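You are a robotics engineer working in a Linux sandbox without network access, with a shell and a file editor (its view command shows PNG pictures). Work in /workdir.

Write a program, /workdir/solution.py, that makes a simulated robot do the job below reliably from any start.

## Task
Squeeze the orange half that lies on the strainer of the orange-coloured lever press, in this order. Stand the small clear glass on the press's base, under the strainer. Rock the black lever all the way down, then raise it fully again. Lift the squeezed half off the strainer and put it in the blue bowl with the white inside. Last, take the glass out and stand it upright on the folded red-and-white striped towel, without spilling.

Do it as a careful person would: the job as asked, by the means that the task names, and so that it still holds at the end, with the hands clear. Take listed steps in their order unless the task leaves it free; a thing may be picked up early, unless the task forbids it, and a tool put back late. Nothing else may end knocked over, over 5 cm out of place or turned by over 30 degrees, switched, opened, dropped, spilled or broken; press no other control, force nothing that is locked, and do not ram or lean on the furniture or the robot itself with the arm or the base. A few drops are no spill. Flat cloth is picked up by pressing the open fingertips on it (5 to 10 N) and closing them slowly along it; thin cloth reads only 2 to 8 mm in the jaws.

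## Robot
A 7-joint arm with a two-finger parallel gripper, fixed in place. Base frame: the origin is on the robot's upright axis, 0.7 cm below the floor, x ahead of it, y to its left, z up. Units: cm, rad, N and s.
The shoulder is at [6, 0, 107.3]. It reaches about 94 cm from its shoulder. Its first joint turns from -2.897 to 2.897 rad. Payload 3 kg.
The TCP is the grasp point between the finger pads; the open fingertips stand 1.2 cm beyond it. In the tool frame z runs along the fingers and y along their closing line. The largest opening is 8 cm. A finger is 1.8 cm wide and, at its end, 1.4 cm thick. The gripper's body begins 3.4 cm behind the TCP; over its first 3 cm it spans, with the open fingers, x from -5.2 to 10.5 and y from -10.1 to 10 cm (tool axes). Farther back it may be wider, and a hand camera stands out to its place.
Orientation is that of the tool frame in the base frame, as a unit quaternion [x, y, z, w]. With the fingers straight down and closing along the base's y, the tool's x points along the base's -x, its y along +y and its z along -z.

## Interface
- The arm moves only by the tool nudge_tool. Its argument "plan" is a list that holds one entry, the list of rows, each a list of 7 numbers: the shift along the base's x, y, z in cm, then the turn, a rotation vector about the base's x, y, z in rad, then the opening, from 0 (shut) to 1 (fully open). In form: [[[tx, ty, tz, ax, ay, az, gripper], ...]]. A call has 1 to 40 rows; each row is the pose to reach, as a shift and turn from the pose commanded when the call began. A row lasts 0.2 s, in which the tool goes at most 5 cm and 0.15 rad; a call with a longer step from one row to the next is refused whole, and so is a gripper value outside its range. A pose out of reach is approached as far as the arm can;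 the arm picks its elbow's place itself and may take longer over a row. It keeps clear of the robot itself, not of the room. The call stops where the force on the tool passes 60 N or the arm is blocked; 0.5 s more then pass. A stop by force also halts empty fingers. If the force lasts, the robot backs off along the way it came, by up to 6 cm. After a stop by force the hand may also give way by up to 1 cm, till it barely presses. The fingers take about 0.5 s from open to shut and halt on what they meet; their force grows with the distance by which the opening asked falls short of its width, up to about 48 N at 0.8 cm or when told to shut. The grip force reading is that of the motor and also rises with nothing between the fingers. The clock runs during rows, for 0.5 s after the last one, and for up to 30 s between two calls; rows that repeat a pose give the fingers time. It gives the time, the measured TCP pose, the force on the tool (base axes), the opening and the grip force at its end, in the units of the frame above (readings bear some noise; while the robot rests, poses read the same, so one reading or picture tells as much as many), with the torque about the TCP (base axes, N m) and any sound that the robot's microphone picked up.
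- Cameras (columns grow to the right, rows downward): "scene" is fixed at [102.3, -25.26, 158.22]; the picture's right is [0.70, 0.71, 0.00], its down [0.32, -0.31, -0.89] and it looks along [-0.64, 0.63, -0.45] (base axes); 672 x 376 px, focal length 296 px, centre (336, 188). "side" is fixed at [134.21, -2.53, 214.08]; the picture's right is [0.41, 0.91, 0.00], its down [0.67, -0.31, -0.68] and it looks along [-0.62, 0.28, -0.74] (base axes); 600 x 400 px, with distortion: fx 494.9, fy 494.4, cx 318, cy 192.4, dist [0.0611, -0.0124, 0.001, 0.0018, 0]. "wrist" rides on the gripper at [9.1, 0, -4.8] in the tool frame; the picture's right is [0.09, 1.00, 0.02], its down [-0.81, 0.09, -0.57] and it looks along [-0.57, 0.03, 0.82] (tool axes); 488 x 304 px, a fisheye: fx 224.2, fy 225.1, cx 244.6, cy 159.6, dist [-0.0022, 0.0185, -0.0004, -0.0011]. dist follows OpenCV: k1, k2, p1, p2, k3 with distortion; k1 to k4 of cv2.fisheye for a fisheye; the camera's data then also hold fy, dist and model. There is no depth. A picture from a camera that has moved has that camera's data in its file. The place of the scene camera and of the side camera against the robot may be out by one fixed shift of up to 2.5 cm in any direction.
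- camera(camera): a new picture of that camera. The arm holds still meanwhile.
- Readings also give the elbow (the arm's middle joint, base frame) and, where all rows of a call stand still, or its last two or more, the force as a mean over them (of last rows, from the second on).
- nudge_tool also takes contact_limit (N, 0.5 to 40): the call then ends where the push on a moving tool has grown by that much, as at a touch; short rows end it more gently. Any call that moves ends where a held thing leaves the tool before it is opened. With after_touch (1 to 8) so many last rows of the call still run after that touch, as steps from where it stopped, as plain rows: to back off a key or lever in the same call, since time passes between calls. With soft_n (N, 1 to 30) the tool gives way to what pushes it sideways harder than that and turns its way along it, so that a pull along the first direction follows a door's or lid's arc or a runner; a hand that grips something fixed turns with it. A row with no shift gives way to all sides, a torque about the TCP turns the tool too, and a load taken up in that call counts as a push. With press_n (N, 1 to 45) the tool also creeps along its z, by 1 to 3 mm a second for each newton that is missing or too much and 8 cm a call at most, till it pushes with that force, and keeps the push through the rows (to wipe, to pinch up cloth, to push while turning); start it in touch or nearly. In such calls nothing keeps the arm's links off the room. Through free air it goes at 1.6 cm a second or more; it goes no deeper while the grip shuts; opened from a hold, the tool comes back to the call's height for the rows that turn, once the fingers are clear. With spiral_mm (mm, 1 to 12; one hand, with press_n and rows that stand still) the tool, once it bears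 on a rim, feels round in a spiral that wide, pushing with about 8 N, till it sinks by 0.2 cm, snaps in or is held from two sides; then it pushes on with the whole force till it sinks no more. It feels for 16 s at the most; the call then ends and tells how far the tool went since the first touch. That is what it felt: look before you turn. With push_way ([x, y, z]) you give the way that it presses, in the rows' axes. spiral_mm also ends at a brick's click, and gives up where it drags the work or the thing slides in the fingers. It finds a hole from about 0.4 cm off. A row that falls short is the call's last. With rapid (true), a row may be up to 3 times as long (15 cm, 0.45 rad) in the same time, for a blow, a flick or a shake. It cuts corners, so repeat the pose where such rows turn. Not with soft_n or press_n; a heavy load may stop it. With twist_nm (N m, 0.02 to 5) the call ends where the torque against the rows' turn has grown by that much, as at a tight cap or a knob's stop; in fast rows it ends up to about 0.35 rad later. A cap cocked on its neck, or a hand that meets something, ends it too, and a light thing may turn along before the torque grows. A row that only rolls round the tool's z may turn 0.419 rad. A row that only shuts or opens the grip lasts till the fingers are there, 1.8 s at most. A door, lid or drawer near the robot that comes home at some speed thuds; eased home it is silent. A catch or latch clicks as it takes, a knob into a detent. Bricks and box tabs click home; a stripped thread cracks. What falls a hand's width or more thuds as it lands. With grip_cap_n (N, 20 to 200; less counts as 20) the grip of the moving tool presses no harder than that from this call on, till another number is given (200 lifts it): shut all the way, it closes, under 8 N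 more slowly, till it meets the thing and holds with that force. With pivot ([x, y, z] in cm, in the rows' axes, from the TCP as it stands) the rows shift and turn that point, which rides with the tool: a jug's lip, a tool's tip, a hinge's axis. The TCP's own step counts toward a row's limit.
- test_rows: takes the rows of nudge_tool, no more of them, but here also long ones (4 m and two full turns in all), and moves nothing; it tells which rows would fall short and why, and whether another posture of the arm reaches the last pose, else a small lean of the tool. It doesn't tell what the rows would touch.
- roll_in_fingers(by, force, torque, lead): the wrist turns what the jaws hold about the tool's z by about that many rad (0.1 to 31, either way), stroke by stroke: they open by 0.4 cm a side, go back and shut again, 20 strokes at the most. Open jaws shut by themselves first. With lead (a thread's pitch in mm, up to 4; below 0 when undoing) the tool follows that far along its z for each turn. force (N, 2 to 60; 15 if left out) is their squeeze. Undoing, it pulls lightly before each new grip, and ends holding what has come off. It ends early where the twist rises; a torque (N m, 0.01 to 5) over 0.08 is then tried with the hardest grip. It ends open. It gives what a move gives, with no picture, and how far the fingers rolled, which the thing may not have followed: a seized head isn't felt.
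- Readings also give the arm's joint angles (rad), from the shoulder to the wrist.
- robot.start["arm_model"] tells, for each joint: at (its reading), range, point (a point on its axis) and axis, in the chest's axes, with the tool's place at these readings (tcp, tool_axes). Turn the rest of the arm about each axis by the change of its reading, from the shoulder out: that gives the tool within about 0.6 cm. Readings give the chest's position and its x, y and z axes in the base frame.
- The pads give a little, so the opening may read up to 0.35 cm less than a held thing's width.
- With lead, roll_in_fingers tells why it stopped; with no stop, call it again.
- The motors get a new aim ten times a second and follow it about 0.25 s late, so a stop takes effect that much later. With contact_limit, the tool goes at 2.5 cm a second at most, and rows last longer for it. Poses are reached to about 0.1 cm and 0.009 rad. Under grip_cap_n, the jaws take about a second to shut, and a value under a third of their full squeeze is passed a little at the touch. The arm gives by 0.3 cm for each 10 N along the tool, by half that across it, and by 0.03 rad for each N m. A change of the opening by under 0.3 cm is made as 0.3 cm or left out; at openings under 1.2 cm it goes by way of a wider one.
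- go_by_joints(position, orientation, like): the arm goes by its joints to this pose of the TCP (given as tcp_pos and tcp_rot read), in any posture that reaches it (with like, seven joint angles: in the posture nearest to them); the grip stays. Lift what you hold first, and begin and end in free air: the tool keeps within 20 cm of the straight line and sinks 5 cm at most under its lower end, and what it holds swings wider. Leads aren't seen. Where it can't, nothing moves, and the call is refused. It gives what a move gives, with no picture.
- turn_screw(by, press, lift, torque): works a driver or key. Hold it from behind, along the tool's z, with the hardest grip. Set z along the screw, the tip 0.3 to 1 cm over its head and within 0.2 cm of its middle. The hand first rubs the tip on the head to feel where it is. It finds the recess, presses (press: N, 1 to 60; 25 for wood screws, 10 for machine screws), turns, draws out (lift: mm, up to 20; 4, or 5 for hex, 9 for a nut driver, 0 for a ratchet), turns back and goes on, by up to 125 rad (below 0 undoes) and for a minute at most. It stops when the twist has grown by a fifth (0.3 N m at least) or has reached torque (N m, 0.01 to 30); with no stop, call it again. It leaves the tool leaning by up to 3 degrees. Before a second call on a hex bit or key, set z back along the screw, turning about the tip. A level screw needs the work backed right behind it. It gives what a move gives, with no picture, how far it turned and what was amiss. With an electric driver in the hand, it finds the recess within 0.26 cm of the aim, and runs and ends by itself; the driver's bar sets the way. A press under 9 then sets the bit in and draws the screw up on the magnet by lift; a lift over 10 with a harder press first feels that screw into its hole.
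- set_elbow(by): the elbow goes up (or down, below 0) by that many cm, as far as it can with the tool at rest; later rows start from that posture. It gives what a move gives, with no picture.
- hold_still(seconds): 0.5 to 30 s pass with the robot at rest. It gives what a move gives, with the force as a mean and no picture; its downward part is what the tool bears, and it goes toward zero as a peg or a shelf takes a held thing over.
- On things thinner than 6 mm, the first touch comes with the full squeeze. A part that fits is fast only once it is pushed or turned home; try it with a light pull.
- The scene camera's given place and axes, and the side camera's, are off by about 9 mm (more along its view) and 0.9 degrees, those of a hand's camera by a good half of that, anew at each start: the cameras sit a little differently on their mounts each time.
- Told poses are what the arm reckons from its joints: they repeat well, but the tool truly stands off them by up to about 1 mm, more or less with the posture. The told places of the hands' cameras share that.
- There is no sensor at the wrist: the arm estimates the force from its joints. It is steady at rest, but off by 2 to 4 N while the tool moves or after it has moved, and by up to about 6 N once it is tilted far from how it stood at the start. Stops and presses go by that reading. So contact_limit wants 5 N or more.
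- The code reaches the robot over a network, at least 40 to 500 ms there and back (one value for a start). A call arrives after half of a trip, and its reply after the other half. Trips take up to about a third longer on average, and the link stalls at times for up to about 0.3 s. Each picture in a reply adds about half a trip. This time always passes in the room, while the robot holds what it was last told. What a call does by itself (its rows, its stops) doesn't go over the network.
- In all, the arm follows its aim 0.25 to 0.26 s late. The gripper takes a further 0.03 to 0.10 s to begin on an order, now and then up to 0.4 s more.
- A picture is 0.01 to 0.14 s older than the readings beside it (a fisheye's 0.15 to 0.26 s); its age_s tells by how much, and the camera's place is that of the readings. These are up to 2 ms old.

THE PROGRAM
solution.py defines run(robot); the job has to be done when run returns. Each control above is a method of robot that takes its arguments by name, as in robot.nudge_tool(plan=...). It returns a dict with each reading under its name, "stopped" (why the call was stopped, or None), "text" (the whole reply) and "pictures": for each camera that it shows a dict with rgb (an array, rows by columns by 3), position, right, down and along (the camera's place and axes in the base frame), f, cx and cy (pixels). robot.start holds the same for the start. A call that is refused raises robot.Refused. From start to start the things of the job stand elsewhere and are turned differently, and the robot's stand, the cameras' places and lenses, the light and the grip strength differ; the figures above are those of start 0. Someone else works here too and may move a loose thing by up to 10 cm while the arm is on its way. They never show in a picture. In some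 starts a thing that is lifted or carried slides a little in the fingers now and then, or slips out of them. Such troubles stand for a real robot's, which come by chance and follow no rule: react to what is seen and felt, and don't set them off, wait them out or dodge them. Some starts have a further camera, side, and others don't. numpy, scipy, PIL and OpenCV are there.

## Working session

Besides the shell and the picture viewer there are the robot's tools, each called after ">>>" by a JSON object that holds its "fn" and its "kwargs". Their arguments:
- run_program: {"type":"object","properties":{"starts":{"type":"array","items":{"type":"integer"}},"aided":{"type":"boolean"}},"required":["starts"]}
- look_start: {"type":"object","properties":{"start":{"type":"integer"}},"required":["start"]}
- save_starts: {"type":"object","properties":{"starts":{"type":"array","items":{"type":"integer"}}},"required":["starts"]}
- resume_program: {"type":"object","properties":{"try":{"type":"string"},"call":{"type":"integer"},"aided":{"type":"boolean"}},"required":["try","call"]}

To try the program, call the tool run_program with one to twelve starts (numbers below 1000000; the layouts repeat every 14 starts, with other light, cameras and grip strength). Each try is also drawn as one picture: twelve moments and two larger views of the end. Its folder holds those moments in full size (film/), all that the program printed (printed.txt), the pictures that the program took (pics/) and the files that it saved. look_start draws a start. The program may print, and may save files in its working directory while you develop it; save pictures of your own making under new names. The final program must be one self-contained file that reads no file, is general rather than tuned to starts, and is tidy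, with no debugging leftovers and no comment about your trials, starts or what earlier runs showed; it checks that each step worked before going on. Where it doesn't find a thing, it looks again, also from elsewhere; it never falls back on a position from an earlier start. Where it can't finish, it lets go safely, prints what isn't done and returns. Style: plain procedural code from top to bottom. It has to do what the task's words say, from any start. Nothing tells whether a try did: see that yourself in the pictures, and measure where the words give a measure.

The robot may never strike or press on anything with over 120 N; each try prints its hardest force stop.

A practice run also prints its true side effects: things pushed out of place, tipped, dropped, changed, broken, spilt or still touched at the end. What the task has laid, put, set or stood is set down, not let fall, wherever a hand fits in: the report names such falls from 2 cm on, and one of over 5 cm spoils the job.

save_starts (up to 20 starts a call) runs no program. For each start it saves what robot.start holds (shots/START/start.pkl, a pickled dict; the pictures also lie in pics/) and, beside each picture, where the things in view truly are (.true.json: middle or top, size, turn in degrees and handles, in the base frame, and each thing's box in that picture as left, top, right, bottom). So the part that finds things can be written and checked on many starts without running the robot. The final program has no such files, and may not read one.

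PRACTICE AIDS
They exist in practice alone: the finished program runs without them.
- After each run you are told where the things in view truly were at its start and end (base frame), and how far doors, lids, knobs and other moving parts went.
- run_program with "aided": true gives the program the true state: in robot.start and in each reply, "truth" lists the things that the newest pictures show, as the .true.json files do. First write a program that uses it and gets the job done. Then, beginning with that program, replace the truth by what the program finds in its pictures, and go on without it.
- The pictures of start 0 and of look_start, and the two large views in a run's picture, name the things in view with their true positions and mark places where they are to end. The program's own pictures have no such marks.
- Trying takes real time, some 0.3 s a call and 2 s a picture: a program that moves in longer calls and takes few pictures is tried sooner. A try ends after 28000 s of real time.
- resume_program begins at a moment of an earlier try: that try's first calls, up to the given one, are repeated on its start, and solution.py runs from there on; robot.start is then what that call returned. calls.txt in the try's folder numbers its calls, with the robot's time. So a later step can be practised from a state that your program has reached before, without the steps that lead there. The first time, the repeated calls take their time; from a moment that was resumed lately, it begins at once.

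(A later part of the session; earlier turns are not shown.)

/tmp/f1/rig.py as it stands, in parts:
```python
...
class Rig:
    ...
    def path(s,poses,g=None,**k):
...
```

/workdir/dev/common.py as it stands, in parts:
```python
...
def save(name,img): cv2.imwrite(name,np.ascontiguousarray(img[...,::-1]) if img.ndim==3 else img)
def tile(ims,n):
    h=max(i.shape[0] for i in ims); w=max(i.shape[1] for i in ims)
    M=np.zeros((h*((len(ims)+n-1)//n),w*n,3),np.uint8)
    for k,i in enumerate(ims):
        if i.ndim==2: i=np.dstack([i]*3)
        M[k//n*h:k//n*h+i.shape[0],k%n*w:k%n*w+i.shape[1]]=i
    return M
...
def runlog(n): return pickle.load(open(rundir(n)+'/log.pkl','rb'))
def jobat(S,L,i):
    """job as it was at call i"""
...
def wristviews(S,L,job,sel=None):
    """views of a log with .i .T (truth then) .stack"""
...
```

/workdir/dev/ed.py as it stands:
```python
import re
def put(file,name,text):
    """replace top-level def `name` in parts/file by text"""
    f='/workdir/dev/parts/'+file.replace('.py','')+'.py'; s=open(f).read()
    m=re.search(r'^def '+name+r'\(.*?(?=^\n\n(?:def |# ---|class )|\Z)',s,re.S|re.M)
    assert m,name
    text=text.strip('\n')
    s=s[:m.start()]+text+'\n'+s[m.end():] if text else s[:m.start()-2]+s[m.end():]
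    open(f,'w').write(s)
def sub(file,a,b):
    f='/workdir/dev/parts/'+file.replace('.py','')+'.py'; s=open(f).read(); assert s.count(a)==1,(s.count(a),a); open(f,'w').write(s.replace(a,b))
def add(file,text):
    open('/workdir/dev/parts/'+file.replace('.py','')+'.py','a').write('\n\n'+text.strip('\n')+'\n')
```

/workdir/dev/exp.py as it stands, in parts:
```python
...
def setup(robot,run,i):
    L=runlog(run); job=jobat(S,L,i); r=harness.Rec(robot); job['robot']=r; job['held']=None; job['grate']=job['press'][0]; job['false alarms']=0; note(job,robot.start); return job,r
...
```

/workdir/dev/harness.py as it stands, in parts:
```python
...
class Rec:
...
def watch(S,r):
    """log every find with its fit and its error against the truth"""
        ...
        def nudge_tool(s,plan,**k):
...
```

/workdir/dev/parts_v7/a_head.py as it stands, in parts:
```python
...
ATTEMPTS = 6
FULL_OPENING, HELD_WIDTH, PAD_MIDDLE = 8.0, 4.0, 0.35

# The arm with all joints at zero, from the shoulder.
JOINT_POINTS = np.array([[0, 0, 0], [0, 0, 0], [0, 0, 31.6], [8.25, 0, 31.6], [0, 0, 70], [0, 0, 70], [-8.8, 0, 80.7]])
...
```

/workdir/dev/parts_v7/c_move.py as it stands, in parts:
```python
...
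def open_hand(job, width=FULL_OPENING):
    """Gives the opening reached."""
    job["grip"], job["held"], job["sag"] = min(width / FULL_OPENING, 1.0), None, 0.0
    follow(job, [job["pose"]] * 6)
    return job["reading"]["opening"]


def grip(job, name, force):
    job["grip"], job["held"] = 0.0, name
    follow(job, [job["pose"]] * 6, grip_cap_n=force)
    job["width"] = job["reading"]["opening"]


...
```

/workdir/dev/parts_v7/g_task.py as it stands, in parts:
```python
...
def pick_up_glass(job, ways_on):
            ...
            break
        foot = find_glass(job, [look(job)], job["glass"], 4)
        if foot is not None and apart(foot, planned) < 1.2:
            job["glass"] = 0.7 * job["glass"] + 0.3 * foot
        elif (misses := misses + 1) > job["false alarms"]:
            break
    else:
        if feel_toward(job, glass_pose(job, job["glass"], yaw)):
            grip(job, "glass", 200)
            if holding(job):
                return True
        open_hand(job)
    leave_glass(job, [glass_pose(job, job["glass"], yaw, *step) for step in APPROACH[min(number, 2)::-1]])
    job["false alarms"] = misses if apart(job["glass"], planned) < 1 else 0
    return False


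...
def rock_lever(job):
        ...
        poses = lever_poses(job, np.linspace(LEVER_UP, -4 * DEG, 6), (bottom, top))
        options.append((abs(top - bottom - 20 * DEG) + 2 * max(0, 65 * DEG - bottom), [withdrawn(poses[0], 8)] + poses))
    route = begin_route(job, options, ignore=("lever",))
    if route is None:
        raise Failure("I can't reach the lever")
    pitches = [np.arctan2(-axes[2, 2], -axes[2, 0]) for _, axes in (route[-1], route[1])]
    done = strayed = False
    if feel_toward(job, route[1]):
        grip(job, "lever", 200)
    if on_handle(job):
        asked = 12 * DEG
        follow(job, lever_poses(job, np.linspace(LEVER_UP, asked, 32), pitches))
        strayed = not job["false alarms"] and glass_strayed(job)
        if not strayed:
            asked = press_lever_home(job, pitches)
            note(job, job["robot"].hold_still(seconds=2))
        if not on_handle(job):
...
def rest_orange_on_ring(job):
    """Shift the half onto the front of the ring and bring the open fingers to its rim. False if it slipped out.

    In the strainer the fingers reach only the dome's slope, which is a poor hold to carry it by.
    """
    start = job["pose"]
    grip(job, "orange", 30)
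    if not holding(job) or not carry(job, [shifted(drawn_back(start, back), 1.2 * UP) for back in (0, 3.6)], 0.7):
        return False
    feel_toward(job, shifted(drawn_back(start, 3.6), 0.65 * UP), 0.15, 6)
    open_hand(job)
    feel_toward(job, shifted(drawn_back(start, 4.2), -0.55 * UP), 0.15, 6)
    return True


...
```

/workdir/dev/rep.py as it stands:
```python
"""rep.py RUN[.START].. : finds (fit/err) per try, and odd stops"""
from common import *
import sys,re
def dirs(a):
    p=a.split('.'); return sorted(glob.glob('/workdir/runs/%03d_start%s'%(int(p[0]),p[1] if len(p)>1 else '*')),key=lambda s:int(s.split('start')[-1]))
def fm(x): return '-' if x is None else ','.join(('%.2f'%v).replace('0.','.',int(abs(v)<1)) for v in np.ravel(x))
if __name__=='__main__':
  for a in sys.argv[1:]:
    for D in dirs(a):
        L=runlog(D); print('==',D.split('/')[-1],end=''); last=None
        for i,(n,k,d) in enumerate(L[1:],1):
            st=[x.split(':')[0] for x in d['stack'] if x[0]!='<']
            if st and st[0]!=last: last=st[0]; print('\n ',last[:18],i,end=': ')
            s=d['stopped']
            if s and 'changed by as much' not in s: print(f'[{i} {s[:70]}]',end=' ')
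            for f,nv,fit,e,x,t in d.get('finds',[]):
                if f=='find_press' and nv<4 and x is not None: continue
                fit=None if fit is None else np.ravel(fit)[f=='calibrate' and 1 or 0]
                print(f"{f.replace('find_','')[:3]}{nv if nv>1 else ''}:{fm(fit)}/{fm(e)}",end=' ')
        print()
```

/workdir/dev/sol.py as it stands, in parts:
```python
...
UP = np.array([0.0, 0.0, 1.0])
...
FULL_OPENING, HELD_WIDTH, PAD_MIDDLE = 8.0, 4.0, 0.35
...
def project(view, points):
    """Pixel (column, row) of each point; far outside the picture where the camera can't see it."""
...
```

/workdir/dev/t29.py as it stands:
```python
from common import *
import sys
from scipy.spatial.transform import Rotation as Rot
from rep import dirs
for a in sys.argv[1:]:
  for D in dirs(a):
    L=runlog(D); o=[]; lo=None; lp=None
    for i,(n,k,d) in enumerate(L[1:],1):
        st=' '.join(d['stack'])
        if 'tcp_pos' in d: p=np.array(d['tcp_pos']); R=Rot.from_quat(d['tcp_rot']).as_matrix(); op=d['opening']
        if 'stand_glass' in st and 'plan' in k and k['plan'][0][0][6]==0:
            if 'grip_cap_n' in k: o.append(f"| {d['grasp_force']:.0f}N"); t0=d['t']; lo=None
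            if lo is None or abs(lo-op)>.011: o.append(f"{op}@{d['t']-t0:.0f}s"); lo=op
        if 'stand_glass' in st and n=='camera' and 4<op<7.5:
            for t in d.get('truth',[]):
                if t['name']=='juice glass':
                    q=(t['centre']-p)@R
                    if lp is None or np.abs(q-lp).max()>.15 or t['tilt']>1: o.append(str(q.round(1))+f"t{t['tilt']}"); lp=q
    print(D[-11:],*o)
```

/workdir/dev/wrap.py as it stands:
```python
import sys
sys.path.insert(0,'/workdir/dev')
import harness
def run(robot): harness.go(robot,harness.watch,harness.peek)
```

```bash
cd /workdir; cat > solution.py <<'E'
def run(robot):
    o=[]
    for cap in (20,22,24,26,28,30):
        d=robot.nudge_tool(plan=[[[0,0,0,0,0,0,0]]*6],grip_cap_n=cap)
        o.append((cap,d['opening'],d['grasp_force']))
    print(o)
E
cd dev; python - <<'E'
from common import *
from rep import dirs
import numpy as np
rows=[]
for a in ('17','18','21','22','24','25','26','29'):
  for D in dirs(a):
    L=runlog(D); mx=None; g=[]; idx=[]; gl=None; lev=None; j=0
    for i,(n,k,d) in enumerate(L[1:],1):
        if n!='refused': j+=1
        st=' '.join(d['stack'])
        if 'grip_cap_n' in k:
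            if 'stand_glass' in st and mx is None: mx=d['grasp_force']
            if 'rock_lever' in st and 'stand_glass' not in st: lev=(d['opening'],d['grasp_force'])
            if 'put_orange' in st: g.append((d['opening'],d['grasp_force'])); idx.append(j)
    if len(g)>1: rows.append((mx,D[-11:],lev,g[:2],idx[:2]))
for r in sorted(rows): print(*r)
E
```

```text
20.4 018_start34 (2.59, 20.0) [(6.28, 19.6), (6.67, 19.3)] [89, 95]
20.5 022_start53 (2.59, 21.1) [(6.29, 20.4), (6.66, 19.9)] [93, 99]
21.8 017_start19 (2.59, 21.8) [(6.3, 21.6), (6.66, 21.6)] [84, 90]
22.9 021_start45 (2.6, 23.1) [(6.24, 22.9), (6.63, 21.4)] [94, 100]
22.9 025_start66 (2.59, 23.3) [(6.22, 22.2), (6.62, 22.1)] [106, 112]
23.1 018_start40 (2.59, 22.9) [(6.23, 21.7), (6.58, 22.1)] [110, 116]
24.8 9_start9890 (2.59, 25.0) [(6.21, 23.3), (6.64, 23.6)] [93, 99]
25.1 025_start67 (2.6, 25.3) [(6.21, 24.7), (6.55, 24.0)] [95, 102]
27.0 018_start29 (2.59, 27.0) [(6.23, 27.0), (6.61, 26.0)] [89, 95]
28.0 022_start47 (2.57, 27.5) [(6.24, 26.9), (6.59, 27.3)] [93, 99]
28.8 017_start14 (2.59, 28.9) [(6.21, 28.0), (6.57, 27.8)] [115, 121]
30.9 021_start37 (2.58, 31.1) [(6.15, 28.3), (6.46, 29.5)] [255, 261]
31.0 022_start37 (2.58, 30.7) [(6.1, 29.0), (6.46, 29.2)] [110, 116]
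31.4 024_start58 (2.59, 32.4) [(6.1, 30.1), (6.4, 29.9)] [93, 99]
31.8 024_start63 (2.57, 32.7) [(6.2, 30.2), (6.4, 29.6)] [108, 114]
32.3 022_start48 (2.58, 32.1) [(6.15, 30.0), (6.46, 29.0)] [96, 102]
32.3 022_start49 (2.59, 32.2) [(6.16, 29.9), (6.45, 29.6)] [94, 100]
32.3 9_start5645 (2.57, 32.9) [(6.04, 29.3), (6.24, 28.7)] [95, 101]
34.9 025_start65 (2.59, 35.0) [(6.19, 26.9), (6.63, 26.0)] [95, 101]
36.0 018_start31 (2.6, 36.2) [(6.17, 27.2), (6.6, 24.7)] [92, 98]
36.2 017_start32 (2.59, 35.7) [(6.19, 27.3), (6.55, 26.4)] [119, 125]
36.4 017_start27 (2.57, 36.2) [(6.14, 27.3), (6.63, 26.2)] [83, 89]
37.9 021_start46 (2.58, 38.2) [(6.2, 27.2), (6.62, 27.9)] [90, 96]
38.8 024_start55 (2.57, 39.3) [(6.17, 24.1), (0.0, 9.2)] [109, 117]
39.0 017_start15 (2.58, 38.9) [(6.29, 23.9), (6.63, 24.0)] [97, 103]
40.9 018_start30 (2.58, 41.1) [(6.21, 25.9), (6.63, 26.1)] [92, 98]
41.0 024_start56 (2.58, 41.2) [(6.18, 24.5), (6.65, 21.9)] [116, 122]
42.8 024_start60 (2.59, 42.6) [(6.19, 27.9), (6.59, 26.3)] [94, 100]
43.4 024_start62 (2.6, 43.3) [(6.19, 27.7), (6.6, 26.5)] [95, 101]
44.9 018_start33 (2.59, 44.9) [(6.22, 25.5), (6.62, 24.4)] [89, 95]
46.5 017_start22 (2.58, 46.8) [(6.28, 26.8), (6.64, 26.2)] [91, 97]
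46.9 021_start39 (2.59, 47.2) [(6.19, 26.4), (6.51, 25.5)] [91, 97]
47.4 022_start44 (2.58, 47.9) [(6.23, 25.2), (6.6, 27.4)] [97, 103]
47.8 021_start44 (2.58, 47.7) [(6.21, 27.5), (6.6, 26.9)] [90, 96]
48.0 024_start61 (2.6, 48.1) [(6.21, 27.5), (6.6, 26.4)] [92, 98]
48.6 018_start28 (2.57, 49.2) [(6.2, 28.2), (6.59, 26.8)] [90, 96]
48.6 018_start35 (2.58, 48.5) [(6.17, 28.3), (6.54, 28.7)] [92, 98]
48.8 018_start16 (2.59, 49.2) [(6.18, 27.7), (6.56, 26.0)] [127, 133]
49.1 021_start16 (2.59, 49.2) [(6.18, 27.9), (6.56, 26.1)] [93, 99]
49.1 025_start70 (2.59, 49.3) [(6.16, 27.8), (6.52, 27.6)] [94, 100]
51.6 024_start54 (2.58, 52.1) [(6.24, 27.1), (6.61, 27.6)] [101, 107]
52.1 021_start43 (2.58, 52.0) [(6.23, 26.6), (6.62, 26.5)] [116, 122]
52.2 017_start23 (2.59, 51.5) [(6.22, 27.3), (6.43, 27.4)] [89, 95]
52.4 017_start24 (2.57, 51.9) [(6.2, 27.4), (6.55, 29.2)] [83, 89]
52.5 024_start59 (2.58, 51.7) [(6.19, 25.9), (6.46, 26.3)] [94, 100]
52.8 025_start68 (2.58, 53.0) [(6.19, 26.5), (6.58, 25.7)] [100, 106]
53.9 025_start69 (2.58, 54.1) [(6.21, 27.6), (6.57, 27.8)] [97, 103]
55.6 021_start38 (2.56, 56.1) [(6.2, 26.5), (6.6, 26.1)] [88, 94]
57.1 017_start25 (2.57, 57.3) [(6.25, 26.4), (6.47, 25.9)] [86, 92]
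57.9 021_start36 (2.59, 57.9) [(6.18, 27.4), (6.55, 27.5)] [96, 103]
59.1 022_start50 (2.57, 58.8) [(6.23, 26.7), (6.6, 27.2)] [100, 106]
60.2 024_start64 (2.59, 60.0) [(6.24, 29.0), (6.62, 26.5)] [99, 105]
60.5 29_start223 (2.58, 61.1) [(6.18, 26.3), (6.54, 26.9)] [150, 156]
61.3 021_start41 (2.58, 61.1) [(6.2, 26.3), (6.6, 25.9)] [103, 109]
61.8 026_start80 (2.58, 62.5) [(6.19, 26.8), (6.6, 26.6)] [100, 106]
62.0 026_start72 (2.58, 62.0) [(6.2, 28.0), (6.64, 26.1)] [100, 106]
62.6 018_start21 (2.58, 63.0) [(6.21, 26.9), (6.62, 26.9)] [90, 96]
62.9 018_start26 (2.57, 63.2) [(6.32, 24.6), (6.63, 29.2)] [121, 127]
63.0 021_start26 (2.57, 62.6) [(6.28, 29.1), (6.63, 26.6)] [98, 104]
64.7 018_start20 (2.58, 64.8) [(6.19, 29.3), (6.56, 27.3)] [90, 96]
64.7 024_start51 (2.59, 64.9) [(6.19, 28.7), (6.54, 26.0)] [100, 106]
67.0 021_start42 (2.57, 67.2) [(6.17, 24.6), (6.63, 24.9)] [93, 99]
67.0 024_start57 (2.57, 67.3) [(6.29, 25.4), (6.67, 25.4)] [93, 99]
67.2 022_start52 (2.58, 67.2) [(6.22, 24.8), (6.56, 24.8)] [94, 100]
```

>>> {"fn": "resume_program", "kwargs": {"try": "028_start5645", "call": 99}}

```text
start 5645: the program ran to its end; ended at 194 s after 6 calls; force stops 0; side effects: orange half is still touched; picture: runs/035_start5645/film.png
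truly, at the start (base frame, cm): juice glass middle [34.8, 31.0, 94.8], turned -20.0 degrees; citrus press stand top [60.2, 40.3, 92.5], turned -27.0 degrees; citrus press lever middle [60.7, 41.3, 123.2], turned to -62.0 degrees (shut -62.0, open 0.0); orange half middle [60.3, 40.5, 107.4], turned 63.0 degrees; cereal bowl middle [72.2, 21.0, 93.5], turned 19.0 degrees; folded tea towel middle [26.5, 62.8, 91.3], turned 14.0 degrees
truly, at the end (base frame, cm): juice glass middle [60.3, 40.6, 96.8], turned 23.0 degrees; citrus press stand top [60.2, 40.3, 92.5], turned -27.0 degrees; citrus press lever middle [60.7, 41.3, 123.2], turned to -62.0 degrees (shut -62.0, open 0.0); orange half middle [58.6, 37.3, 108.0], turned 62.0 degrees; cereal bowl middle [72.2, 21.0, 93.5], turned 19.0 degrees; folded tea towel middle [26.5, 62.8, 91.3], turned 14.0 degrees; citrus press middle [57.5, 35.2, 101.9], turned -27.0 degrees; flatware drawer middle [50.6, 38.3, 73.2], slid to 0.0 (shut 0.0, open 44.0)
truly, parts that move: citrus press lever turns from -62 (shut) to 0 (open) degrees: -62 at the start, -62 to -62 on the way, -62 at the end; flatware drawer slides from 0 (shut) to 440 (open) mm: 0 at the start, 0 to 0 on the way, 0 at the end
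[(20, 6.53, 17.3), (22, 6.53, 18.0), (24, 6.53, 18.0), (26, 6.44, 24.5), (28, 6.44, 24.0), (30, 6.3, 28.0)]
```

```bash
cd /workdir; cat > solution.py <<'E'
import numpy as np
from scipy.spatial.transform import Rotation
def run(robot):
    s=robot.start
    print({k:s.get(k) for k in ('t','tcp_pos','ft_force','opening','grasp_force','stopped')}, [l for l in s['text'].split('\n') if 'heard' in l])
    R=Rotation.from_quat(s['tcp_rot']).as_matrix(); print('z',R[:,2].round(2))
    for i in range(7):
        d=robot.camera(camera='wrist'); print([(t['centre'],t['tilt'],t['size']) for t in d['truth'] if 'glass' in t['name']])
E
cd dev; python t29.py 17 18 19 21 22 24 25 26 | sed 's/\[[^]]*\]t[01]\b//g' | awk 'NF>7' | cut -c1-190
```

```text
017_start24 | 52N 6.04@0s  | 52N 6.01@0s 5.97@19s
017_start27 | 36N 6.14@0s 6.04@7s  | 36N 6.04@0s 6.01@5s 
018_start16 | 49N 5.79@0s 5.7@2s 0.0@4s | 49N 5.82@0s  | 48N 5.82@0s 5.7@13s [-2.3  0.   1.1]t2 [-2.2 -0.   1.1]t2
018_start26 | 63N 6.16@0s 0.0@6s | 63N 6.32@0s 6.12@6s  | 63N 6.16@0s 6.12@11s
018_start28 | 49N 6.12@0s 6.08@7s  | 49N 6.04@0s 5.97@13s 
018_start29 | 27N 5.92@0s 5.84@6s [-2.4 -0.   0.9]t2 | 27N 6.09@0s 
021_start16 | 49N 5.86@0s 5.95@11s  | 49N 5.82@0s 
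021_start26 | 63N 6.16@0s  | 63N 6.2@0s 6.28@6s  
021_start36 | 58N 6.25@0s  | 58N 6.22@0s 6.18@15s 
021_start37 | 31N 6.26@0s 0.0@2s | 31N 6.24@0s 
021_start38 | 56N 6.04@0s  | 56N 6.12@0s 6.08@6s
021_start43 | 52N 5.89@0s 5.93@2s  | 52N 5.89@0s  | 52N 6.07@0s 6.05@15s
021_start44 | 48N 5.93@0s  | 48N 5.91@0s 5.74@6s [-4.3 -0.2  1.9]t6 [-4.4 -0.1  0.9]t19 | 48N 5.78@0s 
021_start46 | 38N 5.88@0s  | 38N 5.8@0s 5.74@15s 
022_start44 | 47N 5.94@0s 5.86@11s [-2.2  0.1  0.8]t3 | 48N 5.88@0s 5.82@6s 5.71@24s [-2.7 -0.1  1.3]t2 [-2.6 -0.1  1.4]t2
022_start48 | 32N 5.75@0s 5.68@2s  5.61@25s 5.58@30s | 32N 5.75@0s 5.71@15s
022_start49 | 32N 5.8@0s 5.78@9s  | 32N 5.8@0s 
024_start54 | 52N 6.19@0s  | 52N 6.24@0s 6.16@18s 
024_start55 | 39N 6.04@0s 5.98@10s  | 39N 6.04@0s 5.95@15s [-1.7  0.1  0.8]t2 [-1.8  0.1  0.8]t2
024_start62 | 43N 5.7@0s 5.68@8s [-2.3  0.1  1. ]t4 | 43N 5.91@0s 
024_start64 | 60N 6.21@0s  6.16@15s | 60N 6.4@0s 6.37@22s
025_start69 | 54N 6.08@0s  | 54N 6.06@0s 6.0@12s 
```

>>> {"fn": "resume_program", "kwargs": {"try": "028_start9890", "call": 78, "aided": true}}

```text
start 9890: the program ran to its end; ended at 129 s after 7 calls; force stops 0; side effects: juice glass tipped; the hand isn't clear of juice glass; juice glass was let fall 5 cm into its place; picture: runs/036_start9890/film.png
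truly, at the start (base frame, cm): juice glass middle [30.7, 23.4, 96.0], turned -166.0 degrees; citrus press stand top [61.4, 30.1, 93.8], turned -31.0 degrees; citrus press lever middle [62.0, 31.0, 124.5], turned to -62.0 degrees (shut -62.0, open 0.0); orange half middle [61.6, 30.3, 108.7], turned 59.0 degrees; cereal bowl middle [80.4, 14.7, 94.8], turned -50.0 degrees; folded tea towel middle [44.5, 58.1, 92.6], turned -179.0 degrees
truly, at the end (base frame, cm): juice glass middle [29.4, 27.6, 94.5], turned 157.0 degrees; citrus press stand top [61.4, 30.1, 93.8], turned -31.0 degrees; citrus press lever middle [62.0, 31.0, 124.5], turned to -62.0 degrees (shut -62.0, open 0.0); orange half middle [61.6, 30.3, 108.7], turned 59.0 degrees; cereal bowl middle [80.4, 14.7, 94.8], turned -50.0 degrees; folded tea towel middle [44.5, 58.1, 92.6], turned -179.0 degrees; dishwasher start button middle [26.6, 20.9, 81.4], slid to -0.0 (shut 0.0, open 0.3); dishwasher cycle button middle [17.2, 28.4, 81.4], slid to -0.0 (shut 0.0, open 0.3); citrus press middle [58.5, 25.2, 103.2], turned -31.0 degrees
truly, parts that move: citrus press lever turns from -62 (shut) to 0 (open) degrees: -62 at the start, -62 to -62 on the way, -62 at the end; dishwasher start button slides from 0 (shut) to 3 (open) mm: -0 at the start, -0 to -0 on the way, -0 at the end; dishwasher cycle button slides from 0 (shut) to 3 (open) mm: -0 at the start, -0 to -0 on the way, -0 at the end
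{'t': 126.1, 'tcp_pos': [30.47, 23.84, 102.57], 'ft_force': [-3.4, 2.0, -0.3], 'opening': 0.55, 'grasp_force': 0.1, 'stopped': 'stopped in row 6: the held thing left the tool; the commanded pose is now the measured one'} []
z [ 0.54 -0.82 -0.18]
[([29.1, 27.6, 94.6], 86, [6.1, 5.8, 8.4])]
[([29.4, 27.6, 94.5], 87, [6.1, 5.8, 8.4])]
[([29.3, 27.6, 94.5], 87, [6.1, 5.8, 8.4])]
[([29.3, 27.6, 94.5], 87, [6.1, 5.8, 8.4])]
[([29.4, 27.6, 94.5], 87, [6.1, 5.8, 8.4])]
[([29.4, 27.6, 94.5], 87, [6.1, 5.8, 8.4])]
[([29.4, 27.6, 94.5], 87, [6.1, 5.8, 8.4])]
```

```bash
cd /workdir/dev; python3 - <<'E'
from ed import *
s=open('parts/g_task.py').read()
s=s.replace('grip(job, "orange", 30)','grip(job, "orange")').replace('grip(job, "glass", 200)','grip(job, "glass")').replace('grip(job, "lever", 200)','grip(job, "lever")')
open('parts/g_task.py','w').write(s)
sub('c_move','def grip(job, name, force):','def grip(job, name):')
sub('c_move','grip_cap_n=force)','grip_cap_n=GRIP_FORCE[name])')
sub('a_head','FULL_OPENING, HELD_WIDTH, PAD_MIDDLE = 8.0, 4.0, 0.35\n','FULL_OPENING, HELD_WIDTH, PAD_MIDDLE = 8.0, 4.0, 0.35\nGRIP_FORCE = {"glass": 200, "lever": 200, "orange": 20}\n')
E
./build.sh; cat common.py | sed -n 1,200p | grep -n "def " ; sed -n '/def jobat/,/^def /p' common.py; cat > ../solution.py <<'E'
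import sys; sys.path.insert(0,'/workdir/dev')
from exp import *
def run(robot):
    job,r=setup(robot,'29.5645',94); job['sag']=0; job['bulge']=UP
    S.rest_orange_on_ring(job); 
    print([ (d['opening'],d['grasp_force']) for n,k,d in r.log[1:]])
    for i in range(4):
        S.grip(job,'orange'); st(job); S.open_hand(job)
E
```

```text
2:def load(s):
9:def project(p,P):
25:def ray(p,uv):
43:def onplane(p,uv,z):
45:def topview(p,z,c,ang,hw,hh,res):
51:def save(name,img): cv2.imwrite(name,np.ascontiguousarray(img[...,::-1]) if img.ndim==3 else img)
52:def tile(ims,n):
59:def tri(obs):
65:def newjob(S,d):
68:def truepress(S,T):
72:def rundir(n):
77:def runlog(n): return pickle.load(open(rundir(n)+'/log.pkl','rb'))
78:def jobat(S,L,i):
88:def truthat(L,i):
93:def wristviews(S,L,job,sel=None):
105:def dataset(S,r):
def jobat(S,L,i):
    """job as it was at call i"""
    d=L[0][2]; job=newjob(S,d); low,high=np.array(d['arm_model']['range'],float).T; low[3]=S.STRAIGHT_ELBOW
    job.update(low=low,high=high); job['glass height']=S.GLASS_HEIGHT
    p=d['pictures']['wrist']; eye=np.array(p['position']),np.c_[p['right'],p['down'],p['along']]
    job['eye']=S.to_local(job['pose'],eye[0]),job['pose'][1].T@eye[1]
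    for n,k,d in L[1:i+1]:
        if 'tcp_pos' in d: S.note(job,d)
    if i: job.update(L[i][2]['job'])
    return job
def truthat(L,i):
```

>>> {"fn": "resume_program", "kwargs": {"try": "029_start5645", "call": 94, "aided": true}}

```text
start 5645: the program ran to its end; ended at 195 s after 14 calls; force stops 0; side effects: the hand isn't clear of orange half; picture: runs/037_start5645/film.png
truly, at the start (base frame, cm): juice glass middle [34.8, 31.0, 94.8], turned -20.0 degrees; citrus press stand top [60.2, 40.3, 92.5], turned -27.0 degrees; citrus press lever middle [60.7, 41.3, 123.2], turned to -62.0 degrees (shut -62.0, open 0.0); orange half middle [60.3, 40.5, 107.4], turned 63.0 degrees; cereal bowl middle [72.2, 21.0, 93.5], turned 19.0 degrees; folded tea towel middle [26.5, 62.8, 91.3], turned 14.0 degrees
truly, at the end (base frame, cm): juice glass middle [60.2, 40.4, 96.8], turned 25.0 degrees; citrus press stand top [60.1, 40.3, 92.5], turned -28.0 degrees; citrus press lever middle [60.7, 41.3, 123.2], turned to -62.0 degrees (shut -62.0, open 0.0); orange half middle [58.6, 37.3, 108.0], turned 62.0 degrees; cereal bowl middle [72.2, 21.0, 93.5], turned 19.0 degrees; folded tea towel middle [26.5, 62.8, 91.3], turned 14.0 degrees; citrus press middle [57.5, 35.2, 101.9], turned -28.0 degrees; flatware drawer middle [50.6, 38.3, 73.2], slid to 0.0 (shut 0.0, open 44.0)
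truly, parts that move: citrus press lever turns from -62 (shut) to 0 (open) degrees: -62 at the start, -62 to 0 on the way, -62 at the end; flatware drawer slides from 0 (shut) to 440 (open) mm: 0 at the start, 0 to 0 on the way, 0 at the end; dishwasher start button slides from 0 (shut) to 3 (open) mm: -0 at the start, -0 to -0 on the way, -0 at the end; dishwasher cycle button slides from 0 (shut) to 3 (open) mm: -0 at the start, -0 to -0 on the way, -0 at the end
[(6.3, 16.7), (6.3, 17.0), (6.3, 17.6), (6.3, 17.2), (7.99, 0.1), (7.99, 0.1)]
 t 180.2 [ 0.05 -3.85 14.78] o 6.67 19.2 F [ 2.  0. -0.] 
 t 184.6 [ 0.04 -3.86 14.79] o 6.67 19.2 F [ 3.  0. -1.] 
 t 188.8 [ 0.04 -3.86 14.78] o 6.67 19.3 F [ 3.  1. -1.] 
 t 193.4 [ 0.04 -3.86 14.78] o 6.67 19.2 F [ 3.  0. -1.]
```

```bash
cd /workdir/dev; sed -n 60,75p harness.py; cat >> harness.py <<'E'
def toppler(S,r):
    """practice only: tip the glass out of the fingers once, at a random row of its first carry"""
    from scipy.spatial.transform import Rotation as Rot
    watch(S,r)
    rng=np.random.default_rng(int(abs(r.start['pictures']['scene']['position'][0])*1000)); left=[int(rng.integers(6,26))]; real=r.r
    class Wrap:
        def __getattr__(s,n): return getattr(real,n)
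        def nudge_tool(s,plan,**k):
            fr=sys._getframe(1); st=[]
            while fr: st.append(fr.f_code.co_name); fr=fr.f_back
            if left[0]>0 and 'carry' in st and 'stand_glass_under_strainer' in st:
                if left[0]<=len(plan[0]):
                    d=real.nudge_tool(plan=[plan[0][:left[0]]]); left[0]=0
                    R=Rot.from_quat(d['tcp_rot']).as_matrix()
                    w=[R[:,2]*.8,-R[:,2]*.8,-R[:,1]*.85][rng.integers(3)]
                    rows=[[0,0,0,*(w*f),0] for f in np.linspace(0,1,8)]+[[0,0,0,*w,1]]*7+[[0,0,0,*(w*f),1] for f in np.linspace(1,0,8)]+[[0]*7]*4
                    d=real.nudge_tool(plan=[np.array(rows,float).tolist()])
                    return dict(d,stopped='stopped in row 1: INJECTED')
                left[0]-=len(plan[0])
            return real.nudge_tool(plan=plan,**k)
    r.r=Wrap()
E
sed 's/harness.watch/harness.toppler/' wrap.py > ../solution.py; cat ../solution.py; sed -n 88,125p common.py
```

```text
            while fr: st.append(fr.f_code.co_name); fr=fr.f_back
            rows=plan[0]
            if left[0]>0 and 'put_orange_in_bowl' in st and 'carry' in st and 'rest_orange_on_ring' not in st:
                n=left[0]; left[0]-=len(rows)
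                if left[0]<=0:
                    e=rows[n-1]; d=dict(real.nudge_tool(plan=[rows[:n]+[e[:6]+[1]]*4+[e]*4],**k)); d['stopped']='TEST DROP'; return d
            return real.nudge_tool(plan=plan,**k)
    r.r=Wrap()
def misled(S,r):
    """practice only: after the survey, falsify the noted places of bowl and towel"""
    watch(S,r); rng=np.random.default_rng(int(abs(r.start['pictures']['scene']['position'][0])*1000)); g=S.rock_lever
    def f(job):
        ok=g(job)
        if ok:
            for n,rad in (('bowl',7.5),('towel',8)):
                while True:
import sys
sys.path.insert(0,'/workdir/dev')
import harness
def run(robot): harness.go(robot,harness.toppler,harness.peek)
def truthat(L,i):
    T={}
    for n,k,d in L[:i+1]:
        for t in d.get('truth') or []: T[t['name']]=t
    return T
def wristviews(S,L,job,sel=None):
    """views of a log with .i .T (truth then) .stack"""
    V=[];T={}
    for i,(n,k,d) in enumerate(L):
        if 'tcp_pos' in d: S.note(job,d)
        for t in d.get('truth') or []: T[t['name']]=t
        if n=='camera' and 'wrist' in d['pictures']:
            st=' '.join(x.split(':')[0] for x in d['stack'])
            if sel and not sel(i,st): continue
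            v=S.make_view(job,d['pictures']['wrist'],True); v.update(i=i,T=dict(T),stack=st,tcp=job['pose'],opening=job['reading']['opening']); V.append(v)
    return V
import os
def dataset(S,r):
    """calibrated job and all wrist views of a run"""
    L=runlog(r); n=max(i for i,x in enumerate(L) if i and any(s.startswith('survey') for s in x[2]['stack'])); job=jobat(S,L,min(n+1,len(L)-1)); f=rundir(r)+'/cal.pkl'
    if not os.path.exists(f):
        V=wristviews(S,L,job); S.calibrate(job,V[:14]); pickle.dump((job['mount'],job['counter']),open(f,'wb'))
    job['mount'],job['counter']=pickle.load(open(f,'rb'))
    job['press']=S.at_height(job['press'][0],job['counter']+2),job['press'][1]
    return job,wristviews(S,L,job)
RUNS='9.0 9.5 9.8 10.1 10.2 10.3 10.4 10.6 10.7 10.9 10.10 10.11 10.13'.split()
```

>>> {"fn": "run_program", "kwargs": {"starts": [14,16,19,21,23,26,31], "aided": true}}

```text
start 14: the program ran to its end; ended at 168 s after 92 calls; force stops 0; side effects: juice glass tipped; juice glass was dropped, not set down; juice glass was let fall 5 cm into its place; picture: runs/038_start14/film.png
truly, at the start (base frame, cm): juice glass middle [19.5, 40.1, 96.5], turned -15.0 degrees; citrus press stand top [55.4, 60.9, 94.1], turned 6.0 degrees; citrus press lever middle [55.3, 62.0, 124.8], turned to -62.0 degrees (shut -62.0, open 0.0); orange half middle [55.4, 61.2, 109.0], turned 96.0 degrees; cereal bowl middle [76.3, 29.8, 95.1], turned -45.0 degrees; folded tea towel middle [21.7, 74.6, 92.9], turned -128.0 degrees
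truly, at the end (base frame, cm): juice glass middle [34.1, 34.8, 95.0], turned 29.0 degrees; citrus press stand top [55.4, 60.9, 94.1], turned 6.0 degrees; citrus press lever middle [55.3, 62.0, 124.8], turned to -62.0 degrees (shut -62.0, open 0.0); orange half middle [55.4, 61.2, 109.0], turned 96.0 degrees; cereal bowl middle [76.3, 29.8, 95.1], turned -45.0 degrees; folded tea towel middle [21.7, 74.6, 92.9], turned -128.0 degrees
truly, parts that move: citrus press lever turns from -62 (shut) to 0 (open) degrees: -62 at the start, -62 to -62 on the way, -62 at the end; dishwasher start button slides from 0 (shut) to 3 (open) mm: -0 at the start, -0 to -0 on the way, -0 at the end; flatware drawer slides from 0 (shut) to 440 (open) mm: 0 at the start, 0 to 0 on the way, 0 at the end; dishwasher cycle button slides from 0 (shut) to 3 (open) mm: -0 at the start, -0 to -0 on the way, -0 at the end
The glass slipped out of the fingers.
Stopped: I can't find the glass. Not done: standing the glass under the strainer, rocking the lever, putting the orange half in the bowl, standing the glass on the towel.
cpu 26

start 16: the program ran to its end; ended at 152 s after 94 calls; force stops 0; side effects: juice glass tipped; juice glass was let fall 4 cm into its place; picture: runs/038_start16/film.png
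truly, at the start (base frame, cm): juice glass middle [61.0, -30.8, 94.7], turned -61.0 degrees; citrus press stand top [35.9, -63.3, 92.4], turned -145.0 degrees; citrus press lever middle [36.5, -64.3, 123.2], turned to -62.0 degrees (shut -62.0, open 0.0); orange half middle [36.1, -63.6, 107.4], turned -55.0 degrees; cereal bowl middle [16.7, -72.0, 93.4], turned -26.0 degrees; folded tea towel middle [70.3, -42.5, 91.3], turned -70.0 degrees
truly, at the end (base frame, cm): juice glass middle [58.1, -34.0, 93.2], turned 9.0 degrees; citrus press stand top [35.9, -63.3, 92.4], turned -145.0 degrees; citrus press lever middle [36.5, -64.3, 123.2], turned to -62.0 degrees (shut -62.0, open 0.0); orange half middle [36.1, -63.6, 107.4], turned -55.0 degrees; cereal bowl middle [16.7, -72.0, 93.4], turned -26.0 degrees; folded tea towel middle [70.4, -42.6, 91.3], turned -68.0 degrees; citrus press middle [32.7, -58.6, 101.9], turned -145.0 degrees
truly, parts that move: citrus press lever turns from -62 (shut) to 0 (open) degrees: -62 at the start, -62 to -62 on the way, -62 at the end; dishwasher start button slides from 0 (shut) to 3 (open) mm: -0 at the start, -0 to -0 on the way, -0 at the end; flatware drawer slides from 0 (shut) to 440 (open) mm: 29.9 at the start, 29.9 to 29.9 on the way, 29.9 at the end; outlet reset button slides from 0 (shut) to 2 (open) mm: -0 at the start, -0 to -0 on the way, -0 at the end; outlet test button slides from 0 (shut) to 2 (open) mm: -0 at the start, -0 to -0 on the way, -0 at the end
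The glass slipped out of the fingers.
Stopped: I can't find the glass. Not done: standing the glass under the strainer, rocking the lever, putting the orange half in the bowl, standing the glass on the towel.
cpu 29

start 19: the program ran to its end; ended at 142 s after 83 calls; force stops 0; side effects: juice glass tipped; juice glass was dropped, not set down; juice glass was let fall 5 cm into its place; picture: runs/038_start19/film.png
truly, at the start (base frame, cm): juice glass middle [63.2, -27.0, 94.9], turned -125.0 degrees; citrus press stand top [55.2, -48.7, 92.4], turned -139.0 degrees; citrus press lever middle [55.9, -49.6, 123.2], turned to -62.0 degrees (shut -62.0, open 0.0); orange half middle [55.4, -49.0, 107.4], turned -49.0 degrees; cereal bowl middle [31.2, -69.9, 93.4], turned 70.0 degrees; folded tea towel middle [86.0, -33.7, 91.3], turned -92.0 degrees
truly, at the end (base frame, cm): juice glass middle [61.5, -34.2, 93.3], turned -151.0 degrees; citrus press stand top [55.2, -48.7, 92.4], turned -139.0 degrees; citrus press lever middle [55.9, -49.6, 123.2], turned to -62.0 degrees (shut -62.0, open 0.0); orange half middle [55.4, -49.0, 107.4], turned -49.0 degrees; cereal bowl middle [31.2, -69.9, 93.4], turned 70.0 degrees; folded tea towel middle [86.0, -33.7, 91.3], turned -92.0 degrees; citrus press middle [51.4, -44.4, 101.8], turned -139.0 degrees
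truly, parts that move: citrus press lever turns from -62 (shut) to 0 (open) degrees: -62 at the start, -62 to -62 on the way, -62 at the end; flatware drawer slides from 0 (shut) to 440 (open) mm: 0 at the start, 0 to 0 on the way, 0 at the end; dishwasher start button slides from 0 (shut) to 3 (open) mm: -0 at the start, -0 to -0 on the way, -0 at the end; dishwasher cycle button slides from 0 (shut) to 3 (open) mm: -0 at the start, -0 to -0 on the way, -0 at the end
The glass slipped out of the fingers.
Stopped: I can't find the glass. Not done: standing the glass under the strainer, rocking the lever, putting the orange half in the bowl, standing the glass on the towel.
cpu 24

start 21: the program ran to its end; ended at 353 s after 171 calls; force stops 0; side effects: none; picture: runs/038_start21/film.png
truly, at the start (base frame, cm): juice glass middle [46.8, 9.5, 94.7], turned 1.0 degrees; citrus press stand top [75.4, -9.2, 92.5], turned -76.0 degrees; citrus press lever middle [76.5, -8.9, 123.3], turned to -62.0 degrees (shut -62.0, open 0.0); orange half middle [75.7, -9.1, 107.5], turned 14.0 degrees; cereal bowl middle [59.4, -33.9, 93.5], turned 101.0 degrees; folded tea towel middle [77.7, 23.1, 91.4], turned 31.0 degrees
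truly, at the end (base frame, cm): juice glass middle [77.8, 22.7, 96.4], turned 38.0 degrees; citrus press stand top [75.4, -9.2, 92.5], turned -76.0 degrees; citrus press lever middle [76.5, -8.9, 123.3], turned to -62.0 degrees (shut -62.0, open 0.0); orange half middle [59.4, -34.1, 92.9], turned -71.0 degrees; cereal bowl middle [59.5, -34.0, 93.5], turned 101.0 degrees; folded tea towel middle [77.7, 23.1, 91.4], turned 31.0 degrees; citrus press middle [69.9, -10.5, 101.9], turned -76.0 degrees
truly, parts that move: citrus press lever turns from -62 (shut) to 0 (open) degrees: -62 at the start, -62 to 0 on the way, -62 at the end; flatware drawer slides from 0 (shut) to 440 (open) mm: 0 at the start, 0 to 0 on the way, 0 at the end; dishwasher start button slides from 0 (shut) to 3 (open) mm: -0 at the start, -0 to -0 on the way, -0 at the end
The glass slipped out of the fingers.
Done.
cpu 27

start 23: the program ran to its end; ended at 357 s after 189 calls; force stops 0; side effects: none; picture: runs/038_start23/film.png
truly, at the start (base frame, cm): juice glass middle [34.0, 13.5, 95.1], turned 123.0 degrees; citrus press stand top [62.7, -15.4, 92.7], turned -93.0 degrees; citrus press lever middle [63.9, -15.5, 123.4], turned to -62.0 degrees (shut -62.0, open 0.0); orange half middle [63.0, -15.4, 107.6], turned -3.0 degrees; cereal bowl middle [59.3, -36.3, 93.7], turned -16.0 degrees; folded tea towel middle [71.6, 29.2, 91.5], turned -100.0 degrees
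truly, at the end (base frame, cm): juice glass middle [71.0, 28.7, 96.8], turned -179.0 degrees; citrus press stand top [62.7, -15.4, 92.7], turned -93.0 degrees; citrus press lever middle [63.9, -15.5, 123.4], turned to -62.0 degrees (shut -62.0, open 0.0); orange half middle [59.6, -36.2, 93.0], turned -51.0 degrees; cereal bowl middle [59.4, -36.2, 93.7], turned -17.0 degrees; folded tea towel middle [71.6, 29.2, 91.5], turned -100.0 degrees; outlet reset button middle [88.0, 58.0, 112.9], slid to -0.0 (shut 0.0, open 0.2); outlet test button middle [87.8, 59.7, 112.9], slid to -0.0 (shut 0.0, open 0.2)
truly, parts that move: citrus press lever turns from -62 (shut) to 0 (open) degrees: -62 at the start, -62 to 0 on the way, -62 at the end; flatware drawer slides from 0 (shut) to 440 (open) mm: 0 at the start, 0 to 0 on the way, 0 at the end; dishwasher start button slides from 0 (shut) to 3 (open) mm: -0 at the start, -0 to -0 on the way, -0 at the end; outlet reset button slides from 0 (shut) to 2 (open) mm: -0 at the start, -0 to -0 on the way, -0 at the end; outlet test button slides from 0 (shut) to 2 (open) mm: -0 at the start, -0 to -0 on the way, -0 at the end
The glass slipped out of the fingers.
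Done.
cpu 28

start 26: the program ran to its end; ended at 409 s after 180 calls; force stops 0; side effects: none; picture: runs/038_start26/film.png
truly, at the start (base frame, cm): juice glass middle [-1.0, 45.0, 95.3], turned -75.0 degrees; citrus press stand top [27.1, 55.6, 92.7], turned 7.0 degrees; citrus press lever middle [27.0, 56.7, 123.5], turned to -62.0 degrees (shut -62.0, open 0.0); orange half middle [27.1, 55.9, 107.7], turned 97.0 degrees; cereal bowl middle [48.6, 56.2, 93.7], turned -84.0 degrees; folded tea towel middle [7.8, 73.3, 91.6], turned -153.0 degrees
truly, at the end (base frame, cm): juice glass middle [7.4, 72.2, 97.0], turned -29.0 degrees; citrus press stand top [27.1, 55.6, 92.7], turned 7.0 degrees; citrus press lever middle [27.0, 56.7, 123.5], turned to -62.0 degrees (shut -62.0, open 0.0); orange half middle [48.6, 55.9, 93.1], turned 88.0 degrees; cereal bowl middle [48.7, 56.0, 93.7], turned -84.0 degrees; folded tea towel middle [7.8, 73.3, 91.6], turned -153.0 degrees; citrus press middle [27.8, 49.9, 102.2], turned 7.0 degrees; outlet reset button middle [-24.5, 92.3, 113.0], slid to -0.0 (shut 0.0, open 0.2); outlet test button middle [-26.2, 92.4, 113.0], slid to -0.0 (shut 0.0, open 0.2)
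truly, parts that move: citrus press lever turns from -62 (shut) to 0 (open) degrees: -62 at the start, -62 to 0 on the way, -62 at the end; flatware drawer slides from 0 (shut) to 440 (open) mm: 0 at the start, 0 to 0 on the way, 0 at the end; outlet reset button slides from 0 (shut) to 2 (open) mm: -0 at the start, -0 to -0 on the way, -0 at the end; outlet test button slides from 0 (shut) to 2 (open) mm: -0 at the start, -0 to -0 on the way, -0 at the end
The glass slipped out of the fingers.
Done.
cpu 32

start 31: the program ran to its end; ended at 268 s after 192 calls; force stops 0; side effects: juice glass tipped; juice glass was dropped, not set down; picture: runs/038_start31/film.png
truly, at the start (base frame, cm): juice glass middle [34.8, 31.0, 94.8], turned -20.0 degrees; citrus press stand top [60.2, 40.2, 92.5], turned -27.0 degrees; citrus press lever middle [60.7, 41.3, 123.2], turned to -62.0 degrees (shut -62.0, open 0.0); orange half middle [60.3, 40.5, 107.4], turned 63.0 degrees; cereal bowl middle [72.2, 21.0, 93.5], turned 19.0 degrees; folded tea towel middle [26.5, 62.8, 91.3], turned 14.0 degrees
truly, at the end (base frame, cm): juice glass middle [39.5, 45.0, 93.3], turned -72.0 degrees; citrus press stand top [60.2, 40.2, 92.5], turned -27.0 degrees; citrus press lever middle [60.7, 41.3, 123.2], turned to -62.0 degrees (shut -62.0, open 0.0); orange half middle [60.3, 40.5, 107.4], turned 63.0 degrees; cereal bowl middle [72.2, 21.0, 93.5], turned 19.0 degrees; folded tea towel middle [26.5, 62.8, 91.3], turned 14.0 degrees; citrus press middle [57.6, 35.2, 101.9], turned -27.0 degrees; flatware drawer middle [50.6, 38.3, 73.2], slid to 0.0 (shut 0.0, open 44.0)
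truly, parts that move: citrus press lever turns from -62 (shut) to 0 (open) degrees: -62 at the start, -62 to -62 on the way, -62 at the end; flatware drawer slides from 0 (shut) to 440 (open) mm: 0 at the start, 0 to 0 on the way, 0 at the end; dishwasher start button slides from 0 (shut) to 3 (open) mm: -0 at the start, -0 to -0 on the way, -0 at the end
The glass slipped out of the fingers.
Stopped: it didn't work in 6 attempts. Not done: standing the glass under the strainer, rocking the lever, putting the orange half in the bowl, standing the glass on the towel.
cpu 30
```

```bash
cd /workdir/dev; cat > t60.py <<'E'
from common import *
import sol as S
ims=[]
for r in ('38.14','38.16','38.19','38.31'):
    L=runlog(r); job=jobat(S,L,len(L)-3); V=[v for v in wristviews(S,L,job) if v['T']['juice glass']['tilt']>60]
    print(r,V[0]['T']['juice glass'],[(v['i'],'s' if 'search' in v['stack'] else '') for v in V])
    for v in V[1:7]:
        c=np.array(v['T']['juice glass']['centre']); p=S.project(v,c); h=int(8*224/np.linalg.norm(c-v['frame'][0]))
        im=cv2.getRectSubPix(v['rgb'].astype(np.uint8),(2*h,2*h),tuple(map(float,p))); ims.append(cv2.resize(im,(220,220),interpolation=cv2.INTER_CUBIC))
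save('z.png',tile(ims,6))
E
python t60.py; python rep.py 38.31 | cut -c1-700 | head -20
```

```text
38.14 {'name': 'juice glass', 'centre': [34.1, 34.8, 95.0], 'size': [6.5, 6.2, 8.9], 'yaw': 29.0, 'tilt': 86, 'foot_top_z': [91.3, 98.7]} [(58, ''), (60, ''), (62, ''), (68, 's'), (73, 's'), (77, 's'), (81, 's'), (84, 's'), (88, 's'), (90, '')]
38.16 {'name': 'juice glass', 'centre': [58.1, -34.0, 93.2], 'size': [6.1, 5.8, 8.4], 'yaw': 9.0, 'tilt': 87, 'foot_top_z': [88.8, 97.5]} [(55, ''), (57, ''), (59, ''), (64, 's'), (69, 's'), (74, 's'), (78, 's'), (83, 's'), (90, 's'), (92, '')]
38.19 {'name': 'juice glass', 'centre': [61.5, -34.2, 93.3], 'size': [6.5, 6.2, 8.9], 'yaw': -151.0, 'tilt': 86, 'foot_top_z': [89.3, 97.4]} [(51, ''), (53, ''), (55, ''), (59, 's'), (62, 's'), (66, 's'), (70, 's'), (74, 's'), (79, 's'), (81, '')]
38.31 {'name': 'juice glass', 'centre': [39.5, 45.0, 93.3], 'size': [6.2, 5.9, 8.5], 'yaw': -72.0, 'tilt': 86, 'foot_top_z': [89.3, 97.2]} [(55, ''), (57, ''), (59, ''), (63, ''), (65, ''), (69, 's'), (72, 's'), (76, 's'), (81, ''), (83, ''), (85, ''), (87, ''), (91, 's'), (94, 's'), (98, 's'), (103, ''), (105, ''), (107, ''), (109, ''), (111, ''), (113, ''), (115, ''), (119, 's'), (122, 's'), (126, 's'), (131, ''), (133, ''), (135, ''), (137, ''), (142, ''), (144, ''), (146, ''), (150, 's'), (153, 's'), (157, 's'), (162, ''), (164, ''), (166, ''), (168, ''), (173, ''), (175, ''), (177, ''), (181, 's'), (184, 's'), (188, 's'), (190, '')]
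== 038_start31
  first_look 1: roo3:-/-42.54,-35.37,44.03 
  survey 7: cal9:-/-.09 pre9:-/.28,-2.17 fit9:-/.24,-.22 roo9:-/-43.30,-36.17,44.48 tow9:-/.22 bow9:-/.28 gla9:-/.08,.05 
  stand_glass_under_ 38: gla:-/.20 gla:-/.18 gla:-/.10 gla:-/.15 [51 stopped in row 1: INJECTED] gla3:-/- gla3:-/1.06 gla:-/- gla3:-/.62 gla:-/- gla:-/- gla2:-/- gla2:-/- gla3:-/.58 gla:-/- gla:-/- gla:-/1.32 gla:-/1.87 gla3:-/- gla3:-/- gla3:-/.63 gla:-/- gla:-/- gla:-/- gla:-/1.67 gla3:-/- gla3:-/- gla3:-/.59 gla:-/- gla:-/- gla:-/- gla:-/1.63 gla3:-/- gla3:-/- gla3:-/.65 
```

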